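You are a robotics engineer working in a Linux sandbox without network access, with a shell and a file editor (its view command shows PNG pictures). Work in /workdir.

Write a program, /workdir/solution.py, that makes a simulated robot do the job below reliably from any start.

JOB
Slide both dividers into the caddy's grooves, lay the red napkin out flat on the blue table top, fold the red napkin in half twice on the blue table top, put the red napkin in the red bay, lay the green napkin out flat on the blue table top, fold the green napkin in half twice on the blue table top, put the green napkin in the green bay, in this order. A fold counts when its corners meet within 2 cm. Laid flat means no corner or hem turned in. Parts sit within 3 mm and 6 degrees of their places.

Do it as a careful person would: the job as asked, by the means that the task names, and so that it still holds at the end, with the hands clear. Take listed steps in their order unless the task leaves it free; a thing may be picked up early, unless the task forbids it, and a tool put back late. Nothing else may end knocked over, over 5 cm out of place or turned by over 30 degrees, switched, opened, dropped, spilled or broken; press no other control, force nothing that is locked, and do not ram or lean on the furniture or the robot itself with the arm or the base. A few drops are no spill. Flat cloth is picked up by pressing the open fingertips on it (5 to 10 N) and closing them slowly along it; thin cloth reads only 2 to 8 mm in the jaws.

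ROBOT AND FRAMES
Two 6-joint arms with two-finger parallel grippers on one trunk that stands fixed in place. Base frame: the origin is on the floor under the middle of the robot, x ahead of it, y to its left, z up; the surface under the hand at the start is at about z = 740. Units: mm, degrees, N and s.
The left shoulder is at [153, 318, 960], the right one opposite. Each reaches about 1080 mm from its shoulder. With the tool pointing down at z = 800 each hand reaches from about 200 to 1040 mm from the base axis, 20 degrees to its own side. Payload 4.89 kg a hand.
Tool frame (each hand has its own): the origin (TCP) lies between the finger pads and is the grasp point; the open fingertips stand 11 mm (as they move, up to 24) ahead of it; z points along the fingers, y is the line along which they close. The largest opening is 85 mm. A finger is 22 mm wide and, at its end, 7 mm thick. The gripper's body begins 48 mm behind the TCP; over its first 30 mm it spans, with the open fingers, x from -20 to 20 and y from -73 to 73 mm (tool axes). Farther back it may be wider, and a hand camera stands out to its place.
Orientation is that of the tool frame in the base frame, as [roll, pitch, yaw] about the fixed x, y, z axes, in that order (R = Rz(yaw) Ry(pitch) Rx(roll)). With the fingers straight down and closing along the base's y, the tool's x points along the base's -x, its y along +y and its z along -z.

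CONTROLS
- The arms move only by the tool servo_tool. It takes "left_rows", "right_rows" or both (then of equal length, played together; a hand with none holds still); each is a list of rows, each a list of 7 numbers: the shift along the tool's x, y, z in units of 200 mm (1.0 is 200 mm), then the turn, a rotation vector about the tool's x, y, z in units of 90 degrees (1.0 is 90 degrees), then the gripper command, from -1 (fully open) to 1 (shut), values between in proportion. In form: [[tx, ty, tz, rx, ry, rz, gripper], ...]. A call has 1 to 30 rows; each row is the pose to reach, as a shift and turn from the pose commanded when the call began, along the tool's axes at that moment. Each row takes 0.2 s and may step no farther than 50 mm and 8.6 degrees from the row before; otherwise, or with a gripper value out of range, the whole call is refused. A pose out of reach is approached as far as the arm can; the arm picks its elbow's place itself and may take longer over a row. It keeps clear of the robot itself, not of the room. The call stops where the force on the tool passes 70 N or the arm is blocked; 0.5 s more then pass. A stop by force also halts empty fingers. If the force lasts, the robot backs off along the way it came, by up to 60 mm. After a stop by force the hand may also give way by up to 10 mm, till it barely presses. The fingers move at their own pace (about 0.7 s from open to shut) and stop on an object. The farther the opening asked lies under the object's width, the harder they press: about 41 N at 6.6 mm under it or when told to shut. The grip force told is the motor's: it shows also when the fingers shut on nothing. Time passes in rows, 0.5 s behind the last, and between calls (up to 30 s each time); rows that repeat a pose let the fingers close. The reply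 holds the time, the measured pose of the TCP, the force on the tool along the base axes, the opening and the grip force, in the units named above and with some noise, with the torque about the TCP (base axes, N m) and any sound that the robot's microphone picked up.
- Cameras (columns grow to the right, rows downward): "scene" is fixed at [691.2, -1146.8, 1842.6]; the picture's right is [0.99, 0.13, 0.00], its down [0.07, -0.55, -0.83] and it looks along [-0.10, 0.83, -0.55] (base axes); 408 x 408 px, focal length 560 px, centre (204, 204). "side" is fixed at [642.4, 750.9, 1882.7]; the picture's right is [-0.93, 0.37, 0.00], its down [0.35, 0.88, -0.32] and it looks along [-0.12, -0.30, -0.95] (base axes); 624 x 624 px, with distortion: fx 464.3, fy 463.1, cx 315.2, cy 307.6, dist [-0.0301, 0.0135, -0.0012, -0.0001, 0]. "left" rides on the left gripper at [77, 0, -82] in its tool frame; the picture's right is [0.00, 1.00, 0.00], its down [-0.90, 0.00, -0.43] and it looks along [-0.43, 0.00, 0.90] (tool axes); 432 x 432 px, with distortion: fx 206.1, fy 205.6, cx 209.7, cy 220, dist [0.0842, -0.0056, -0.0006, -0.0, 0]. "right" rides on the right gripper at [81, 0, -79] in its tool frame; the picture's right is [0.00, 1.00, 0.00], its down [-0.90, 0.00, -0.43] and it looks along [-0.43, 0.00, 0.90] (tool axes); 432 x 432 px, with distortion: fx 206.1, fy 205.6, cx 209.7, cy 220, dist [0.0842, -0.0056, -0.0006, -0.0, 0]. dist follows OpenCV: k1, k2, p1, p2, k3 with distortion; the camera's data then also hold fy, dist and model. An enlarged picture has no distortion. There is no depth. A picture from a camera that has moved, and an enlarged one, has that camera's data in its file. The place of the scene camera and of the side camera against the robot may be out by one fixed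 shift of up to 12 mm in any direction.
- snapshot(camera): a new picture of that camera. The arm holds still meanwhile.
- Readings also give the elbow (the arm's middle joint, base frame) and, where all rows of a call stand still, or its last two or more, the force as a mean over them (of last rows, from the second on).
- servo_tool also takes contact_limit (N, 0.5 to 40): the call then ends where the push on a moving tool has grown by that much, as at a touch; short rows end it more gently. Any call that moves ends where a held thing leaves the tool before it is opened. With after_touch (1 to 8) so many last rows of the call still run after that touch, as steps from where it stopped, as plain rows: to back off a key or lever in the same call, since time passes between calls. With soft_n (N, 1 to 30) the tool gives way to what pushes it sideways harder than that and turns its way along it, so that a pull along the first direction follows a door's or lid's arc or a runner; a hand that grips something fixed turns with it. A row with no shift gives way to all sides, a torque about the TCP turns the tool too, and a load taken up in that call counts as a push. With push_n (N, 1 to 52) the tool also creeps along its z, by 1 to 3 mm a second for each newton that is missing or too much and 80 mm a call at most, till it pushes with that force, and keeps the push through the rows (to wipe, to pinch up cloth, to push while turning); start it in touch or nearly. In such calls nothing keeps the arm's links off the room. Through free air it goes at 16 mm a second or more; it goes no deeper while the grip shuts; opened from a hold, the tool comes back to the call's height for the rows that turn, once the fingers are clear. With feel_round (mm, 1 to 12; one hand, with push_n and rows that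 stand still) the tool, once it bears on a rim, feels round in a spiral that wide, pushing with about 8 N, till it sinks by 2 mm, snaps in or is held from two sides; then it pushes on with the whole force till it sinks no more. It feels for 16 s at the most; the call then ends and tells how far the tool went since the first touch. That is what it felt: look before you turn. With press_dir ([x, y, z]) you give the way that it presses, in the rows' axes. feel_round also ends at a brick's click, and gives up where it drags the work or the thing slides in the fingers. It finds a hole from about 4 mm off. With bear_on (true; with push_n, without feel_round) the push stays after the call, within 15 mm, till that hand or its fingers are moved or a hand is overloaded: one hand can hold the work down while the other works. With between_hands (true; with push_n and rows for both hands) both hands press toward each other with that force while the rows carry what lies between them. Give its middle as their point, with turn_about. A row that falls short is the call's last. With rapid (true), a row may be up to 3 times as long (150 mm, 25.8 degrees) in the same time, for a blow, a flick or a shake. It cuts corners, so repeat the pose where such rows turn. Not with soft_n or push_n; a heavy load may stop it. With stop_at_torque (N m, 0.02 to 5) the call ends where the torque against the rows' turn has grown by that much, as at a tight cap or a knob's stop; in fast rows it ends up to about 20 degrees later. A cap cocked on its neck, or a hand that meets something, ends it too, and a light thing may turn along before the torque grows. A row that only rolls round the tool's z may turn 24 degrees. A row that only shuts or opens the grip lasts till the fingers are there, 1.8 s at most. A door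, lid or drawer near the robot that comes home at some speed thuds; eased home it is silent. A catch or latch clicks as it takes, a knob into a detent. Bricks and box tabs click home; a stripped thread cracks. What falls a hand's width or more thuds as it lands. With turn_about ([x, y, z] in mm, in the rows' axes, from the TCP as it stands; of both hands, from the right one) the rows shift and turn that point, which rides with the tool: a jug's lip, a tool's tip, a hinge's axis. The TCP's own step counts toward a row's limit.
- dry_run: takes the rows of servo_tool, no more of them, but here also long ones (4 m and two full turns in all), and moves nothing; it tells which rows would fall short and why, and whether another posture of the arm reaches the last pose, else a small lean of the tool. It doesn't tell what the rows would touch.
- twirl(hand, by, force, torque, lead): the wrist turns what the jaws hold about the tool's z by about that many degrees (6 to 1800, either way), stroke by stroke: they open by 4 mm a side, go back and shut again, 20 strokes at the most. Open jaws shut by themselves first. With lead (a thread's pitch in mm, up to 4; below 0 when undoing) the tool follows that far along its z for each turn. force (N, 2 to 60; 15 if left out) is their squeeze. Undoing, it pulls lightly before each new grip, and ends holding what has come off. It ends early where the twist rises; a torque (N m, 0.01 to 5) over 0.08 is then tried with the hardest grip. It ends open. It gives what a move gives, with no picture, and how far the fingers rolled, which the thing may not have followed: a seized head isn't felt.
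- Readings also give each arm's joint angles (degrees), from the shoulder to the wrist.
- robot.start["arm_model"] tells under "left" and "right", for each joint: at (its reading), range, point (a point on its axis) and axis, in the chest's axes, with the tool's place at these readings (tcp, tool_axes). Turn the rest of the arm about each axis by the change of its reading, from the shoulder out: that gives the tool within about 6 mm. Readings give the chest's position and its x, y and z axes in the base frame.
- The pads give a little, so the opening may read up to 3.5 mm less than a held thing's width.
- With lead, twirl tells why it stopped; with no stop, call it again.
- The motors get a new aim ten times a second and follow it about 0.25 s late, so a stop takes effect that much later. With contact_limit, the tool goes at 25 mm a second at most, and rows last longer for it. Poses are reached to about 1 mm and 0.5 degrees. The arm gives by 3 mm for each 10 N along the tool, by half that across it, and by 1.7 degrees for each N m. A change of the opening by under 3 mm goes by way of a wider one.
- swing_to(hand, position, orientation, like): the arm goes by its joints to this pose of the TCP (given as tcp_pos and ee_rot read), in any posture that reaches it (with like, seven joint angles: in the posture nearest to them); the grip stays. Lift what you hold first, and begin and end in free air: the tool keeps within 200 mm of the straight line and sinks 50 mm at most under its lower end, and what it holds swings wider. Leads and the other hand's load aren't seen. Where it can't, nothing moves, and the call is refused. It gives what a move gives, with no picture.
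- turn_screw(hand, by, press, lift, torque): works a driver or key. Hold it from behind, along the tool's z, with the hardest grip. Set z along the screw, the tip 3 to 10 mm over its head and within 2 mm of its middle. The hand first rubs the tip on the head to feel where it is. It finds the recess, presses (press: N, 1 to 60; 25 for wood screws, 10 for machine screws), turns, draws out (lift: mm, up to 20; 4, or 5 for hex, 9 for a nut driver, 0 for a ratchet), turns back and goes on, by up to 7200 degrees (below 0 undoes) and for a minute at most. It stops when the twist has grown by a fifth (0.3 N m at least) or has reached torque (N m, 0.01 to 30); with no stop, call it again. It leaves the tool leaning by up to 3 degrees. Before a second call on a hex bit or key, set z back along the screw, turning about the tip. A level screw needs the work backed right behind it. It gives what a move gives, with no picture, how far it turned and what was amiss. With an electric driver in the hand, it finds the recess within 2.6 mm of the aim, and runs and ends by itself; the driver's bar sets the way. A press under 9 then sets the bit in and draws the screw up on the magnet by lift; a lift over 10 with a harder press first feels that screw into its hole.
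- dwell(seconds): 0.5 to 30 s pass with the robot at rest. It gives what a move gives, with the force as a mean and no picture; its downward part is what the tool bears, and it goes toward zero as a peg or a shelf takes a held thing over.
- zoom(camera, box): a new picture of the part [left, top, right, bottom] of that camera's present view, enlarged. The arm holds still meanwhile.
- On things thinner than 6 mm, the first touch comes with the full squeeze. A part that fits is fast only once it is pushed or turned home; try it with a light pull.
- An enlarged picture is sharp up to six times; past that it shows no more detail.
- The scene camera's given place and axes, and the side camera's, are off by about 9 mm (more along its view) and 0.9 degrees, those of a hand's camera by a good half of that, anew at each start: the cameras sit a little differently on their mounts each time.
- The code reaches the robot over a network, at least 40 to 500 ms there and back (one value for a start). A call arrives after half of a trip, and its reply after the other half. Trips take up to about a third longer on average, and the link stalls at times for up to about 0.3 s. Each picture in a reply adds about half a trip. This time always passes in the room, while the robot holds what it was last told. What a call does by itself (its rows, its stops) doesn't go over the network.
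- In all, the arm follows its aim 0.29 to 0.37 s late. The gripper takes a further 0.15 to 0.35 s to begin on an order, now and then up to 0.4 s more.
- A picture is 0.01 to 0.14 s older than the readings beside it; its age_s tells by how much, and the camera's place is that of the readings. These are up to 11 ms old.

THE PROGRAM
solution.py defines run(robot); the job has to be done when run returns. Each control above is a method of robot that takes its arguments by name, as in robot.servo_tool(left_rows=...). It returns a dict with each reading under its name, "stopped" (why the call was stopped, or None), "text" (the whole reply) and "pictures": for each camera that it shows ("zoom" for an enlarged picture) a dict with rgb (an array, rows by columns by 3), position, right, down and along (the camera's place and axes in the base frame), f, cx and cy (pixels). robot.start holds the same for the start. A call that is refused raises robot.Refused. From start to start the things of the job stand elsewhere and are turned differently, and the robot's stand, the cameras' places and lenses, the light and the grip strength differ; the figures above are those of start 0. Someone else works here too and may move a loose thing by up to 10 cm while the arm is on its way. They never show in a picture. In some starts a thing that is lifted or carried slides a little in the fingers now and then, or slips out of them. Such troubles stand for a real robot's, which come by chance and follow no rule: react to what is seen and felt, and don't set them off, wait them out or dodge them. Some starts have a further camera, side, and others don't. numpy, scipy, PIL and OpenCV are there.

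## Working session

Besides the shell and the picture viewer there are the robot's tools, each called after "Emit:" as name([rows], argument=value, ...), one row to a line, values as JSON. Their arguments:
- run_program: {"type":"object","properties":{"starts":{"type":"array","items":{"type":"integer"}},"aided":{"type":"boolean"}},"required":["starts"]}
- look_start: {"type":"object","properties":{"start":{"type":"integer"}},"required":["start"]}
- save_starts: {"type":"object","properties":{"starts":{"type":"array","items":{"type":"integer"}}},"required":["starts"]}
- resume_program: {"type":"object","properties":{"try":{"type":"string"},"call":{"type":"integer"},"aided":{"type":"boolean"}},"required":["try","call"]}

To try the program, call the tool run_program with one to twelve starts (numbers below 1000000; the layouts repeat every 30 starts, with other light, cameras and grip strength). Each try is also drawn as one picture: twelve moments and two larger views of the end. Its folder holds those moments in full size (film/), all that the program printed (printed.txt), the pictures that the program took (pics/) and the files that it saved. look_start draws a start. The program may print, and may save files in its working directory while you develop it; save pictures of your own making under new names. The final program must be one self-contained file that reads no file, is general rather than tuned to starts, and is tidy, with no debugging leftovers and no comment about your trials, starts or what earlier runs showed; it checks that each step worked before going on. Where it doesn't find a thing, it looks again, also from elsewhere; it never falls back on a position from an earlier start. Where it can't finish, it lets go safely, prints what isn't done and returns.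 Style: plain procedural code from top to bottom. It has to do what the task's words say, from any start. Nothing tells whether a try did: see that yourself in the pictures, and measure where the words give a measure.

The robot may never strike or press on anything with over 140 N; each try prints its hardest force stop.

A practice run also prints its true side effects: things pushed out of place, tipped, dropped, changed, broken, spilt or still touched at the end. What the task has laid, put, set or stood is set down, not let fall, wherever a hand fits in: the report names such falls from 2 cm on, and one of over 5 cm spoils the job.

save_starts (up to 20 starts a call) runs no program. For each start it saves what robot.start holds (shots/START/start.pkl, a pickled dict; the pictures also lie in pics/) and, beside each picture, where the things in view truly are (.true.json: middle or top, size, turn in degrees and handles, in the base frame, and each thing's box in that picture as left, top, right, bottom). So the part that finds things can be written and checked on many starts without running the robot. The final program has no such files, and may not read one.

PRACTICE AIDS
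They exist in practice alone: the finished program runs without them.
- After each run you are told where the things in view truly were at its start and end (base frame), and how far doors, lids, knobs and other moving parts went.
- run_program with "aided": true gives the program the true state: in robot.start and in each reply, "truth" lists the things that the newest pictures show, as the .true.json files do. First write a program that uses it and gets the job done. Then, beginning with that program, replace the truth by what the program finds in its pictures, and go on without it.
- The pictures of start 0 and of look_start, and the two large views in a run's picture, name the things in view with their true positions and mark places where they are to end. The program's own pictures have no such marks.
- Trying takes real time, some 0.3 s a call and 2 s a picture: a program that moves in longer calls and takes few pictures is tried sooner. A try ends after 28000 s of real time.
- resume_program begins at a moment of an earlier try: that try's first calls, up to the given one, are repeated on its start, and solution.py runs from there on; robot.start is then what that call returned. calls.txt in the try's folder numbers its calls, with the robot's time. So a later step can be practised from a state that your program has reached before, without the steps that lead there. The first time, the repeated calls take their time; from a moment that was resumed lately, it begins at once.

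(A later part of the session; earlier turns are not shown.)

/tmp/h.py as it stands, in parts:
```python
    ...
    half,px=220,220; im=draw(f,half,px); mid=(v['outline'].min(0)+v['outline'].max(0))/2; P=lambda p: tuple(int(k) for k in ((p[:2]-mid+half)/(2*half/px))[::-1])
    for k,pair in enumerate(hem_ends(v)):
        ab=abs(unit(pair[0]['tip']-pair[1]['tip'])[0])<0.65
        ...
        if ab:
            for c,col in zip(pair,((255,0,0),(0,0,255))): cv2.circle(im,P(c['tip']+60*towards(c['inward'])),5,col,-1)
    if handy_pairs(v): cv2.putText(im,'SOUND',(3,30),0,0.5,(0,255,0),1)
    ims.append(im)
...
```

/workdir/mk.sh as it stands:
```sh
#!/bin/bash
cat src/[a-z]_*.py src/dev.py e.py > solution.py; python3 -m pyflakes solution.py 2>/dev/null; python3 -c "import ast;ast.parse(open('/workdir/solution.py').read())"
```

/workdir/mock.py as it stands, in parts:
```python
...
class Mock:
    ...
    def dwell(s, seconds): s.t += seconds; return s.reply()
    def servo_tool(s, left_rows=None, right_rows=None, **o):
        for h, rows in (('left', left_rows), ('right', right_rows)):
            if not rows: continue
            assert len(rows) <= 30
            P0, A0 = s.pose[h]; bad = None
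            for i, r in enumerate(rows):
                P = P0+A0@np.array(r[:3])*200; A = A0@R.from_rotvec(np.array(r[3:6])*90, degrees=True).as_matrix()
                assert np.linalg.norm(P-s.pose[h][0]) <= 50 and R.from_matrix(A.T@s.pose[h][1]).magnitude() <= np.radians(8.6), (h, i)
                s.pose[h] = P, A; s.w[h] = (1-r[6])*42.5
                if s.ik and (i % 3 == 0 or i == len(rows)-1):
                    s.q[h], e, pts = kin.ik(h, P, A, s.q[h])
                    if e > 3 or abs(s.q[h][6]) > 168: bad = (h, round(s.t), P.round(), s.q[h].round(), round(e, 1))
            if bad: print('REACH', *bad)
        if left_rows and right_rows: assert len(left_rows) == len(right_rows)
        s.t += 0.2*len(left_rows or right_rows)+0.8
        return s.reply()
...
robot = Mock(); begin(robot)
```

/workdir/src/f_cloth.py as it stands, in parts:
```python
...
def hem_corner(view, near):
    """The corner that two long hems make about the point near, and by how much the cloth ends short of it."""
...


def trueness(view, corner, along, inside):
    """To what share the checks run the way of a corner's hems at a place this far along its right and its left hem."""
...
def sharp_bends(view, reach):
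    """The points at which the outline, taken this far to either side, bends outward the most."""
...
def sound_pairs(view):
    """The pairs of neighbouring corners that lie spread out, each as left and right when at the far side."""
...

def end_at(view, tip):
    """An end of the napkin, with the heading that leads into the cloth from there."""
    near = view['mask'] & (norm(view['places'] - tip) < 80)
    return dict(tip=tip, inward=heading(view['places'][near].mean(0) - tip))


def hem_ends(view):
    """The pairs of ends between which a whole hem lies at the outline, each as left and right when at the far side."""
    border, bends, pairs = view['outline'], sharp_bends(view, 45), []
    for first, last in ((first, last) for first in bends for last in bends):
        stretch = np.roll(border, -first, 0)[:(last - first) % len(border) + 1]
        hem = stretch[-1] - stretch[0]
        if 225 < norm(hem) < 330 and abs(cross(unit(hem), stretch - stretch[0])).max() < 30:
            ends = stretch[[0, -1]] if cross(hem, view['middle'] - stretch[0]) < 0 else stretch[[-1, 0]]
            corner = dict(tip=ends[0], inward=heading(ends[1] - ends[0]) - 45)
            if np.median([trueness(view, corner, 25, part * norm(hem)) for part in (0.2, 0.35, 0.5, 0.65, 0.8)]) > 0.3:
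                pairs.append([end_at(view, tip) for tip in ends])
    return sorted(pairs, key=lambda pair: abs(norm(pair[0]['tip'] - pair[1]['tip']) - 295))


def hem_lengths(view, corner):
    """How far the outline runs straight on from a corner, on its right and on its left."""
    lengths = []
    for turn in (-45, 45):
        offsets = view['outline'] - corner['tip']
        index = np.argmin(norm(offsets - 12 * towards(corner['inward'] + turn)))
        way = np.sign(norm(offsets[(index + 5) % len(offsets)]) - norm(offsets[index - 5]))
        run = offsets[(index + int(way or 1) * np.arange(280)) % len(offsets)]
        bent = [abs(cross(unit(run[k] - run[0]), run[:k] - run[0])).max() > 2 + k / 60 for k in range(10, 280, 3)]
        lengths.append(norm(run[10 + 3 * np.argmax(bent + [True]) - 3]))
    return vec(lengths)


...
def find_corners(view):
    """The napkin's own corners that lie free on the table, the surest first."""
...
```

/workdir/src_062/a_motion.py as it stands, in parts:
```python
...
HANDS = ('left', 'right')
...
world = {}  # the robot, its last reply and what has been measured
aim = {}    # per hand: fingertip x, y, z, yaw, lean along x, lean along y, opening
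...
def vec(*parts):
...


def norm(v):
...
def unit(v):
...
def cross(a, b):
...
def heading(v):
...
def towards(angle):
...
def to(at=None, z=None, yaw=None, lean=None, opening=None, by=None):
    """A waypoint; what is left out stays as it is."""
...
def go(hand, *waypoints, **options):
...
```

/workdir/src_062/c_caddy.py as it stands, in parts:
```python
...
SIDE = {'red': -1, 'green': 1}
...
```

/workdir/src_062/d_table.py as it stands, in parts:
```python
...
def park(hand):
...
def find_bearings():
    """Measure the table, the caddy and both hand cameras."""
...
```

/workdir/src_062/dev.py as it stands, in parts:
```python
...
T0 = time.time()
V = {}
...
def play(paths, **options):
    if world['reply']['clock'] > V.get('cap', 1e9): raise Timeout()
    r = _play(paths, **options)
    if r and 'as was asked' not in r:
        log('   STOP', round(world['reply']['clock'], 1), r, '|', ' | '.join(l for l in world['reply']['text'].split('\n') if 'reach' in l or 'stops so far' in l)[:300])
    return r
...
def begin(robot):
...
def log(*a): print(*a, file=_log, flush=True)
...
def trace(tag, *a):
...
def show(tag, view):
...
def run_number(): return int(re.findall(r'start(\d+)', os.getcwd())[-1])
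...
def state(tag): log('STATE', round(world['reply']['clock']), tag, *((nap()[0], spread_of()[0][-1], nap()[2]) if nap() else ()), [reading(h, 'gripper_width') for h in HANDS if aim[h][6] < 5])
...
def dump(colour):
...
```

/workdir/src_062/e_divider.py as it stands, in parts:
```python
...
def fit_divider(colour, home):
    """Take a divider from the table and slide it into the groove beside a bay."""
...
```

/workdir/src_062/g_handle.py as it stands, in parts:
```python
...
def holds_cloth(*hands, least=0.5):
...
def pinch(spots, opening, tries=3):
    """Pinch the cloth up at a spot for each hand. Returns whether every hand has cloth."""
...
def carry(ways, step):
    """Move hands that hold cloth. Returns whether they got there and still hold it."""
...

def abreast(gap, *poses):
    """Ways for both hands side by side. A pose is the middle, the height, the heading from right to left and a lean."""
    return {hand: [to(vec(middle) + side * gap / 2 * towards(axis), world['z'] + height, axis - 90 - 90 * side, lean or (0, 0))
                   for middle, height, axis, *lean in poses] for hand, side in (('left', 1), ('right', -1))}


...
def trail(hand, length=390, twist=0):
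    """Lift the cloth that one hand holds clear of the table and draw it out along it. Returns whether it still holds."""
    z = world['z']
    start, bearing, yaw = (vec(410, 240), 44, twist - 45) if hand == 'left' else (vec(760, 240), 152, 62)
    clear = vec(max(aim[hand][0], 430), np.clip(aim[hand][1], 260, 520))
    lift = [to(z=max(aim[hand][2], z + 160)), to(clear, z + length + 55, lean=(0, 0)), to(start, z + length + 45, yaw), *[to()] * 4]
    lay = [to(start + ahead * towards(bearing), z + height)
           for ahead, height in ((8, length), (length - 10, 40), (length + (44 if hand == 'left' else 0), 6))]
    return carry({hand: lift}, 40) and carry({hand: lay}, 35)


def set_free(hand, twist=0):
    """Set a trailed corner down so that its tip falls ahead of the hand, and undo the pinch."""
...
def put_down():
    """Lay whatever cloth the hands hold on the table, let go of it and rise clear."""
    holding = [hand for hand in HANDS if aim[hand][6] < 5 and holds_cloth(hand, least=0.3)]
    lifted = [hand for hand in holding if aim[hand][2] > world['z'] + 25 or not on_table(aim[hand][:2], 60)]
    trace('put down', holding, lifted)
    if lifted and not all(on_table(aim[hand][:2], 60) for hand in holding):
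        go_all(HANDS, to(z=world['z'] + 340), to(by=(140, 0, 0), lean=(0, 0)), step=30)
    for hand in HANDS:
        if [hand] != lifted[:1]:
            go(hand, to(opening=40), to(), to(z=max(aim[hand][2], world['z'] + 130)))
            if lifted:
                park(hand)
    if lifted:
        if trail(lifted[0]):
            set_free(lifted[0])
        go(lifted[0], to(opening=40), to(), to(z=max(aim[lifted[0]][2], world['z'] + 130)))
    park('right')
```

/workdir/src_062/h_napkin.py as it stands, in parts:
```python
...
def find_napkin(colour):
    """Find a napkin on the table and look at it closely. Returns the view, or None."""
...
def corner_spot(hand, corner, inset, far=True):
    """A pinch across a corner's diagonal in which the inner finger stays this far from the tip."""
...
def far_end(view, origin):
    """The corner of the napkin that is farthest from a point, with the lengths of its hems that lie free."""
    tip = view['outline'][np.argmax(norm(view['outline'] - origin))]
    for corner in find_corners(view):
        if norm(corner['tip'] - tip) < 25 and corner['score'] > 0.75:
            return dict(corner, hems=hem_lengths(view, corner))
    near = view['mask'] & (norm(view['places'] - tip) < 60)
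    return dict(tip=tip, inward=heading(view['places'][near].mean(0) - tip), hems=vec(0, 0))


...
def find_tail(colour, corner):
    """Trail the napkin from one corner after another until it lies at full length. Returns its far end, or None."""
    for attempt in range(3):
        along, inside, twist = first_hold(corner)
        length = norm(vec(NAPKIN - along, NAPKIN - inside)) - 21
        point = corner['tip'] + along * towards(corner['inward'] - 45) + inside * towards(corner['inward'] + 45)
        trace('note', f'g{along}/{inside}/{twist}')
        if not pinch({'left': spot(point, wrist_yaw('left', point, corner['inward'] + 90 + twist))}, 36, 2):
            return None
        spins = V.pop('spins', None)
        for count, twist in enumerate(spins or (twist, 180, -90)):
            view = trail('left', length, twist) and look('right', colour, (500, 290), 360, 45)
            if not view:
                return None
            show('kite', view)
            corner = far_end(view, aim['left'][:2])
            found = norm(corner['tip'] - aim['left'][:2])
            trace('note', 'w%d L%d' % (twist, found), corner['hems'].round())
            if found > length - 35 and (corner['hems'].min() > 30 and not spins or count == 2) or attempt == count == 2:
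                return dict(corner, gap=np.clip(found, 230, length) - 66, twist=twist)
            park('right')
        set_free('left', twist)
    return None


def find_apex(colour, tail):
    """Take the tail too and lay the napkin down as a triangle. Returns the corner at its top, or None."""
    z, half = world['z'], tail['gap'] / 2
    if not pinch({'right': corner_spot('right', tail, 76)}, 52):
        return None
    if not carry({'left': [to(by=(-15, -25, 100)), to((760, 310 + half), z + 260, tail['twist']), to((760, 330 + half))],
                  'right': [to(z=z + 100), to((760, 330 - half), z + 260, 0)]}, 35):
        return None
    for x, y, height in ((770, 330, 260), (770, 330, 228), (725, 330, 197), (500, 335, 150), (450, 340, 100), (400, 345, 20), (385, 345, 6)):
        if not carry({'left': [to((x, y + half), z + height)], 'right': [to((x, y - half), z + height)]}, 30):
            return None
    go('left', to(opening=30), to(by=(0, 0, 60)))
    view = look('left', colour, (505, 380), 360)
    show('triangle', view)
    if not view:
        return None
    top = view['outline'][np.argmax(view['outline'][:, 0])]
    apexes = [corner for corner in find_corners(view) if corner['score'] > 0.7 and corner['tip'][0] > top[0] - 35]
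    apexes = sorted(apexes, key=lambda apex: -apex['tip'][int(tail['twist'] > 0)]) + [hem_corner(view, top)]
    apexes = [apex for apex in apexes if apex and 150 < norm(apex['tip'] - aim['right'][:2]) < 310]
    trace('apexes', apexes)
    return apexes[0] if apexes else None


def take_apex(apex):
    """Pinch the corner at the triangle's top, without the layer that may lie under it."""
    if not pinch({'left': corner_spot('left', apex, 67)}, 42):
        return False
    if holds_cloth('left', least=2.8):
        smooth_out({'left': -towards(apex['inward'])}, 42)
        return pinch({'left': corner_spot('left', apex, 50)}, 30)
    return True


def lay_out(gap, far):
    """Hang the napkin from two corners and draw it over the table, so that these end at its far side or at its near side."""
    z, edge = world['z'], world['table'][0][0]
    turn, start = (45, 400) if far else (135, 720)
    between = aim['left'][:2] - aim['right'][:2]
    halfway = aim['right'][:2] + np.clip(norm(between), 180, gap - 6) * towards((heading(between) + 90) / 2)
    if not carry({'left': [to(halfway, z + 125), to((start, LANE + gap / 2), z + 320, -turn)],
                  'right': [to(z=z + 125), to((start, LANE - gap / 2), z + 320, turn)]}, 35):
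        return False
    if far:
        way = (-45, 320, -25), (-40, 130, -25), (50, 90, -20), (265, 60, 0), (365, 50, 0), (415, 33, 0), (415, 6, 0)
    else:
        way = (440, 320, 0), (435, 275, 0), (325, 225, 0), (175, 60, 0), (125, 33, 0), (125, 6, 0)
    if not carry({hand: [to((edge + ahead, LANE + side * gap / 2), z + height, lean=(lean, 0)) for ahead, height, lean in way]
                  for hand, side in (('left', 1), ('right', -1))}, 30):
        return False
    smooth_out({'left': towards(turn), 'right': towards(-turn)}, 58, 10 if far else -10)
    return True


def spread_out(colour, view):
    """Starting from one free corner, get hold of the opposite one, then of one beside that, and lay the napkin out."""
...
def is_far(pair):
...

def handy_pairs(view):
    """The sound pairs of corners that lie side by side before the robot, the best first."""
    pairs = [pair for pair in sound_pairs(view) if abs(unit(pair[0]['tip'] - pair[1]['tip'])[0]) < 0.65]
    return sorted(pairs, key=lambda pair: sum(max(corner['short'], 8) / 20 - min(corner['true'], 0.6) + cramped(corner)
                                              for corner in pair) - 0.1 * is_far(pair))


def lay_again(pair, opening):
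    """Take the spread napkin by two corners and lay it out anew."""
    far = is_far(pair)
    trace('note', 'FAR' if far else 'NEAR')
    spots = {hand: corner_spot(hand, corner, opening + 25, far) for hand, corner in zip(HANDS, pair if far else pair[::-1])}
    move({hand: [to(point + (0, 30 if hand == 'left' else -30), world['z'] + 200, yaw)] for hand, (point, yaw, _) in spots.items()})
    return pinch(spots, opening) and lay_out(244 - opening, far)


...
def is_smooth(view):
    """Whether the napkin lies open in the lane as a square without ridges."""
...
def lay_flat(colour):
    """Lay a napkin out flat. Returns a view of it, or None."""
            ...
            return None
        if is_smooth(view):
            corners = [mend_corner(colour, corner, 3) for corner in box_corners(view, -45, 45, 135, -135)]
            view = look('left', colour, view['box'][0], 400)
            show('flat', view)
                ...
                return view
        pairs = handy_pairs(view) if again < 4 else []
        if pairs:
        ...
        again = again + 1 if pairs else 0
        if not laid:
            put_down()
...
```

View /workdir/v/a.png

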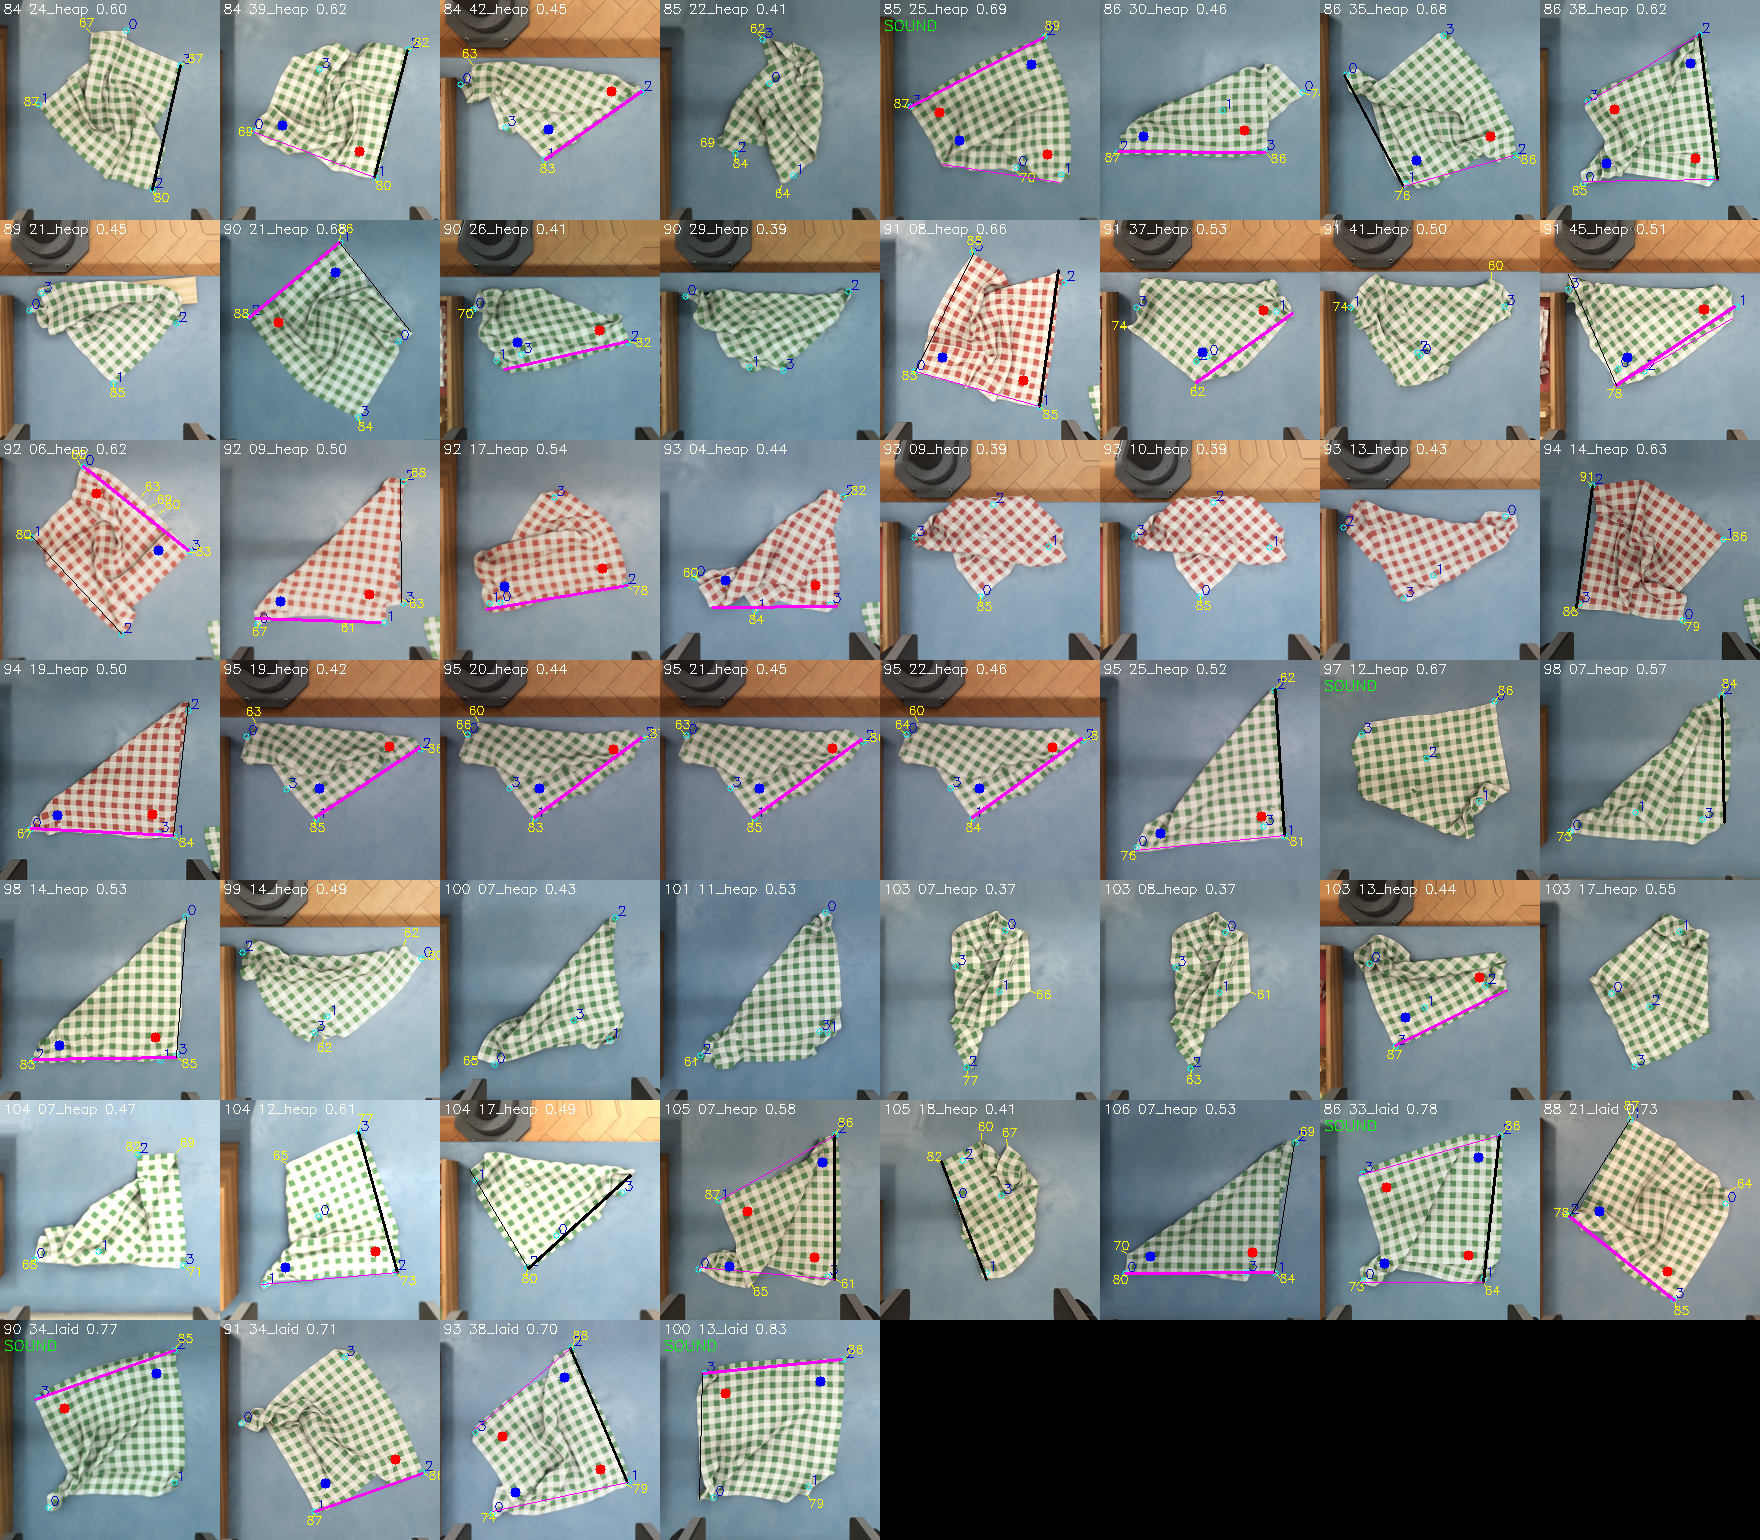

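```bash
cd /workdir; python3 - <<'EOF'
p='src/f_cloth.py'; s=open(p).read()
a=s.index('def end_at('); b=s.index('def hem_lengths(')
s=s[:a]+'''def end_at(view, tip):
    """An end of the napkin, with the heading that leads into the cloth from there."""
    near = view['mask'] & (norm(view['places'] - tip) < 80)
    return dict(tip=tip, inward=heading(view['places'][near].mean(0) - tip))


def hem_ends(view):
    """The pairs of ends between which a hem runs along the outline, each as left and right when at the far side."""
    border, bends, pairs = view['outline'], sharp_bends(view, 55), []
    for first, last in ((first, last) for first in bends for last in bends):
        stretch = np.roll(border, -first, 0)[:(last - first) % len(border) + 1]
        hem = stretch[-1] - stretch[0]
        if 215 < norm(hem) < 330 and abs(cross(unit(hem), stretch - stretch[0])).max() < 45:
            tips = stretch[[0, -1]] if cross(hem, view['middle'] - stretch[0]) < 0 else stretch[[-1, 0]]
            along = heading(tips[1] - tips[0])
            true = np.median([trueness(view, dict(tip=tips[0], inward=along - 45), 30, part * norm(hem))
                              for part in np.linspace(0.2, 0.8, 5)])
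            middles = [tip + 60 * towards(end_at(view, tip)['inward']) for tip in tips]
            if true > 0.15:
                pairs.append([dict(tip=middle - 40 * towards(inward), inward=inward, true=true, short=max(0, 285 - norm(hem)) / 3)
                              for middle, inward in zip(middles, (along - 45, along - 135))])
    return pairs


'''+s[b:]
open(p,'w').write(s)

p='src/g_handle.py'; s=open(p).read()
s=s.replace('''def abreast(''','''def shake(*hands):
    """Shake the folds out of cloth that hangs from the hands."""
    if not V.get('shake'):
        return True
    way, beats = V['shake']
    world['reply'] = world['robot'].dwell(seconds=1); state('before%d' % len(hands))
    play({hand: [aim[hand] + vec(side * vec(way), 0, 0, 0, 0) for side in beats + (0,) * 8] for hand in hands}, rapid=True)
    world['reply'] = world['robot'].dwell(seconds=1.5); state('after%d' % len(hands))
    return holds_cloth(*hands)


def abreast(''')
s=s.replace('''    return carry({hand: lift}, 40) and carry({hand: lay}, 35)''','''    if V.get('shake') and hand == 'left':
        if not (carry({hand: lift[:2] + [to((560, 380))]}, 40) and shake(hand)):
            return False
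        lift = lift[2:]
    return carry({hand: lift}, 40) and carry({hand: lay}, 35)''')
s=s.replace('''            go(hand, to(opening=40), to(), to(z=max(aim[hand][2], world['z'] + 130)))
            if lifted:
                park(hand)
''','''            go(hand, to(opening=40), to(), to(z=max(aim[hand][2], world['z'] + 130)))
            park(hand)
''')
s=s.replace('''        go(lifted[0], to(opening=40), to(), to(z=max(aim[lifted[0]][2], world['z'] + 130)))
    park('right')
''','''        go(lifted[0], to(opening=40), to(), to(z=max(aim[lifted[0]][2], world['z'] + 130)))
        park(lifted[0])
''')
open(p,'w').write(s)

p='src/h_napkin.py'; s=open(p).read()
s=s.replace('''    near = view['mask'] & (norm(view['places'] - tip) < 60)
    return dict(tip=tip, inward=heading(view['places'][near].mean(0) - tip), hems=vec(0, 0))''','''    return dict(end_at(view, tip), hems=vec(0, 0))''')
a=s.index("        spins = V.pop('spins', None)"); b=s.index("        set_free('left', twist)")
s=s[:a]+'''        view = trail('left', length, twist) and look('right', colour, (500, 290), 360, 45)
        if not view:
            return None
        show('kite', view)
        corner = far_end(view, aim['left'][:2])
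        found = norm(corner['tip'] - aim['left'][:2])
        trace('note', 'L%d' % found, corner['hems'].round())
        if found > 280 or attempt == 2:
            return dict(corner, gap=np.clip(found, 230, length) - 66, twist=twist)
        park('right')
'''+s[b:]
s=s.replace('''    for x, y, height in ((770, 330, 260),''','''    if V.get('shake') and not (carry({hand: [to(by=(-90, 0, 30))] for hand in HANDS}, 35) and shake(*HANDS)):
        return None
    for x, y, height in ((770, 330, 260),''')
a=s.index("    top = view['outline'][np.argmax(view['outline'][:, 0])]"); b=s.index("def lay_out(")
s=s[:a]+'''    top = view['outline'][np.argmax(view['outline'][:, 0])]
    apexes = [corner for corner in find_corners(view) if corner['score'] > 0.7 and corner['tip'][0] > top[0] - 35]
    apexes.sort(key=lambda apex: -apex['tip'][int(tail['twist'] > 0)])
    apexes += [corner for corner in [hem_corner(view, top)] if corner and corner['short'] < 8 and corner['skew'] < 0.3]
    apexes.append(dict(end_at(view, top), blunt=True))
    trace('apexes', apexes)
    return next((apex for apex in apexes if 165 < norm(apex['tip'] - aim['right'][:2]) < 310), None)


def take_apex(apex):
    """Pinch the corner at the triangle's top. Where it does not lie free, a short pinch takes the upper layer alone."""
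    inset, opening = (72, 30) if apex.get('blunt') else (67, 42)
    trace('note', 'blunt' if apex.get('blunt') else 'sharp')
    if norm(apex['tip'] - aim['right'][:2]) < 240:
        go('right', to(by=(0, 0, 4), lean=(15, 8)))
    return pinch({'left': corner_spot('left', apex, inset)}, opening)


'''+s[b:]
s=s.replace('''    if far:
        way = (-45, 320''','''    if not shake(*HANDS):
        return False
    if far:
        way = (-45, 320''')
s=s.replace('''def handy_pairs(view):
    """The sound pairs of corners that lie side by side before the robot, the best first."""
    pairs = [pair for pair in sound_pairs(view) if''','''def handy(pairs):
    """Those pairs of corners that lie side by side before the robot, the best first."""
    pairs = [pair for pair in pairs if''')
s=s.replace('''    trace('note', 'FAR' if far else 'NEAR')
''','''    trace('note', ('FAR' if far else 'NEAR') + str(opening))
''')
s=s.replace('''    return pinch(spots, opening) and lay_out(244 - opening, far)''','''    gap = 202 if opening > 40 else min(norm(spots['left'][0] - spots['right'][0]) - 4, 212)
    return pinch(spots, opening) and lay_out(gap, far)''')
a=s.index("        pairs = handy_pairs(view) if again"); b=s.index("        if not laid:")
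s=s[:a]+'''        sound = handy(sound_pairs(view)) if view['area'] > 0.62 else []
        pairs = sound or handy(hem_ends(view))
        again = again + (1 if sound else 2) if pairs and again < 5 and view['area'] > 0.36 else 0
        if again:
            laid = lay_again(pairs[(again - 1) // 2 % len(pairs)], 42 if sound else 30)
        else:
            laid = spread_out(colour, view)
'''+s[b:]
s=s.replace('''        if is_smooth(view):
            corners =''','''        if is_smooth(view):
            if V.get('quick'): return view
            corners =''')
open(p,'w').write(s)
p='src/dev.py'; s=open(p).read()
s=s.replace("if world['reply']['clock'] > V.get('cap', 1e9): raise","if world['reply']['clock'] > V.get('cap', 1e9) or time.time() - T0 > V.get('wall', 1e9): raise")
open(p,'w').write(s)
EOF
cat > e.py <<'EOF'
def run(robot):
    begin(robot); n = run_number(); V['wall'] = 2150
    ok = find_bearings(); trace('bearings', ok, world['caddy'], world['table'].tolist())
    try:
        home = []
        for c in SIDE:
            ok = fit_divider(c, home); trace('fitted', c, ok); home += [c] * ok
        V['colour'] = 'red'; dump('red')
        V['colour'] = 'green'; V['quick'] = 1
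        V['shake'] = (None, ((60, 0, 0), (1, 1, -1, -1) * 2), ((70, 0, 0), (1, -1) * 4), ((0, 0, 70), (1, -1) * 4))[n % 4]
        log('VARIANT', V)
        while True:
            view = lay_flat('green')
            trace('note', 'SMOOTH\n' if view else 'FAILED')
            if not view: break
            V['grab'] = (40, 40, 0)
            if not spread_out('green', view): put_down()
    except Timeout: print('cap')
EOF
./mk.sh
sed -i 's/for k,pair in enumerate(hem_ends(v)):/for k,pair in enumerate(handy(hem_ends(v))):/; s/60\*towards/40*towards/; s/if handy_pairs(v)/if handy(sound_pairs(v))/' /tmp/h.py; python3 /tmp/h.py
cat > /tmp/t.py <<'EOF'
exec(open('/workdir/mock.py').read().replace("<= 50 and","<= (150 if o.get('rapid') else 50) and"))
print(find_bearings(), world['caddy'], world['table'], robot.t)
robot.bars=[]; robot.held=2; V['shake']=((70, 0, 0), (1, -1) * 4)
for colour,poly in (('green',(740,660,8,130,170)),):
    V['colour']=colour; robot.polys=[poly+(colour,)]
    view=find_napkin(colour)
    _look=look
    def look(hand,colour,centre,size,yaw=0):
        if size!=320: robot.polys=[(500,330,0,130,130,colour)] if hand=='right' else [(405,315,45,250,250,colour)]
        return _look(hand,colour,centre,size,yaw)
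    print('spread', spread_out(colour,view), robot.t); look=_look
    V['shake']=((0, 0, 70), (1, -1) * 4)
    for a in (3,30,-40):
        robot.polys=[(632,367,a,200,300,colour)]; view=find_napkin(colour); print(is_smooth(view), len(sound_pairs(view)))
        for pair in handy(hem_ends(view)): print(is_far(pair), lay_again(pair,30), robot.t)
    V['tries']=5; print(lay_flat(colour))
    put_down()
EOF
python3 /tmp/t.py 2>&1 | tail -40; grep note /tmp/log.txt | cut -d' ' -f4- | tr '\n' ' '
```

```text
52
True [589.   45.2 746.    0.1] [[331. -88.]
 [880. 848.]] 55.900000000000006
Traceback (most recent call last):
  File "/tmp/t.py", line 11, in <module>
    print('spread', spread_out(colour,view), robot.t); look=_look
                    ~~~~~~~~~~^^^^^^^^^^^^^
  File "<string>", line 1292, in spread_out
  File "<string>", line 1235, in find_apex
  File "<string>", line 1073, in shake
  File "<string>", line 1680, in play
  File "<string>", line 114, in play
  File "<string>", line 25, in servo_tool
AssertionError: ('right', 0)
hems[130. 171.] t0.80/0.81 g16/52/45 L364 [130. 131.] 
```

```bash
cd /workdir; sed -i "s/<= 50 and R.from_matrix(A.T@s.pose\[h\]\[1\]).magnitude() <= np.radians(8.6)/<= 50*(3 if o.get('rapid') else 1) and R.from_matrix(A.T@s.pose[h][1]).magnitude() <= np.radians(8.6)*(3 if o.get('rapid') else 1)/" mock.py; sed -i 's/to(by=(-90, 0, 30))/to(by=(-140, 0, 20))/' src/h_napkin.py; ./mk.sh; python3 /tmp/t.py 2>&1 | tail -40; grep note /tmp/log.txt | cut -d' ' -f4- | tr '\n' ' '
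```

```text
True [589.   45.2 746.    0.1] [[331. -88.]
 [880. 848.]] 55.900000000000006
spread True 171.20000000000002
False 2
True True 218.70000000000002
False True 250.60000000000005
False 2
True True 300.7
False True 333.19999999999993
False 2
True True 382.09999999999985
False True 424.99999999999983
None
hems[130. 171.] t0.80/0.81 g16/52/45 L364 [130. 131.] sharp r0 FAR30 NEAR30 r0 FAR30 NEAR30 r0 FAR30 NEAR30 r0 FAR42 r0 FAR42 r0 NEAR42 r0 NEAR42 r0 FAR42 
```

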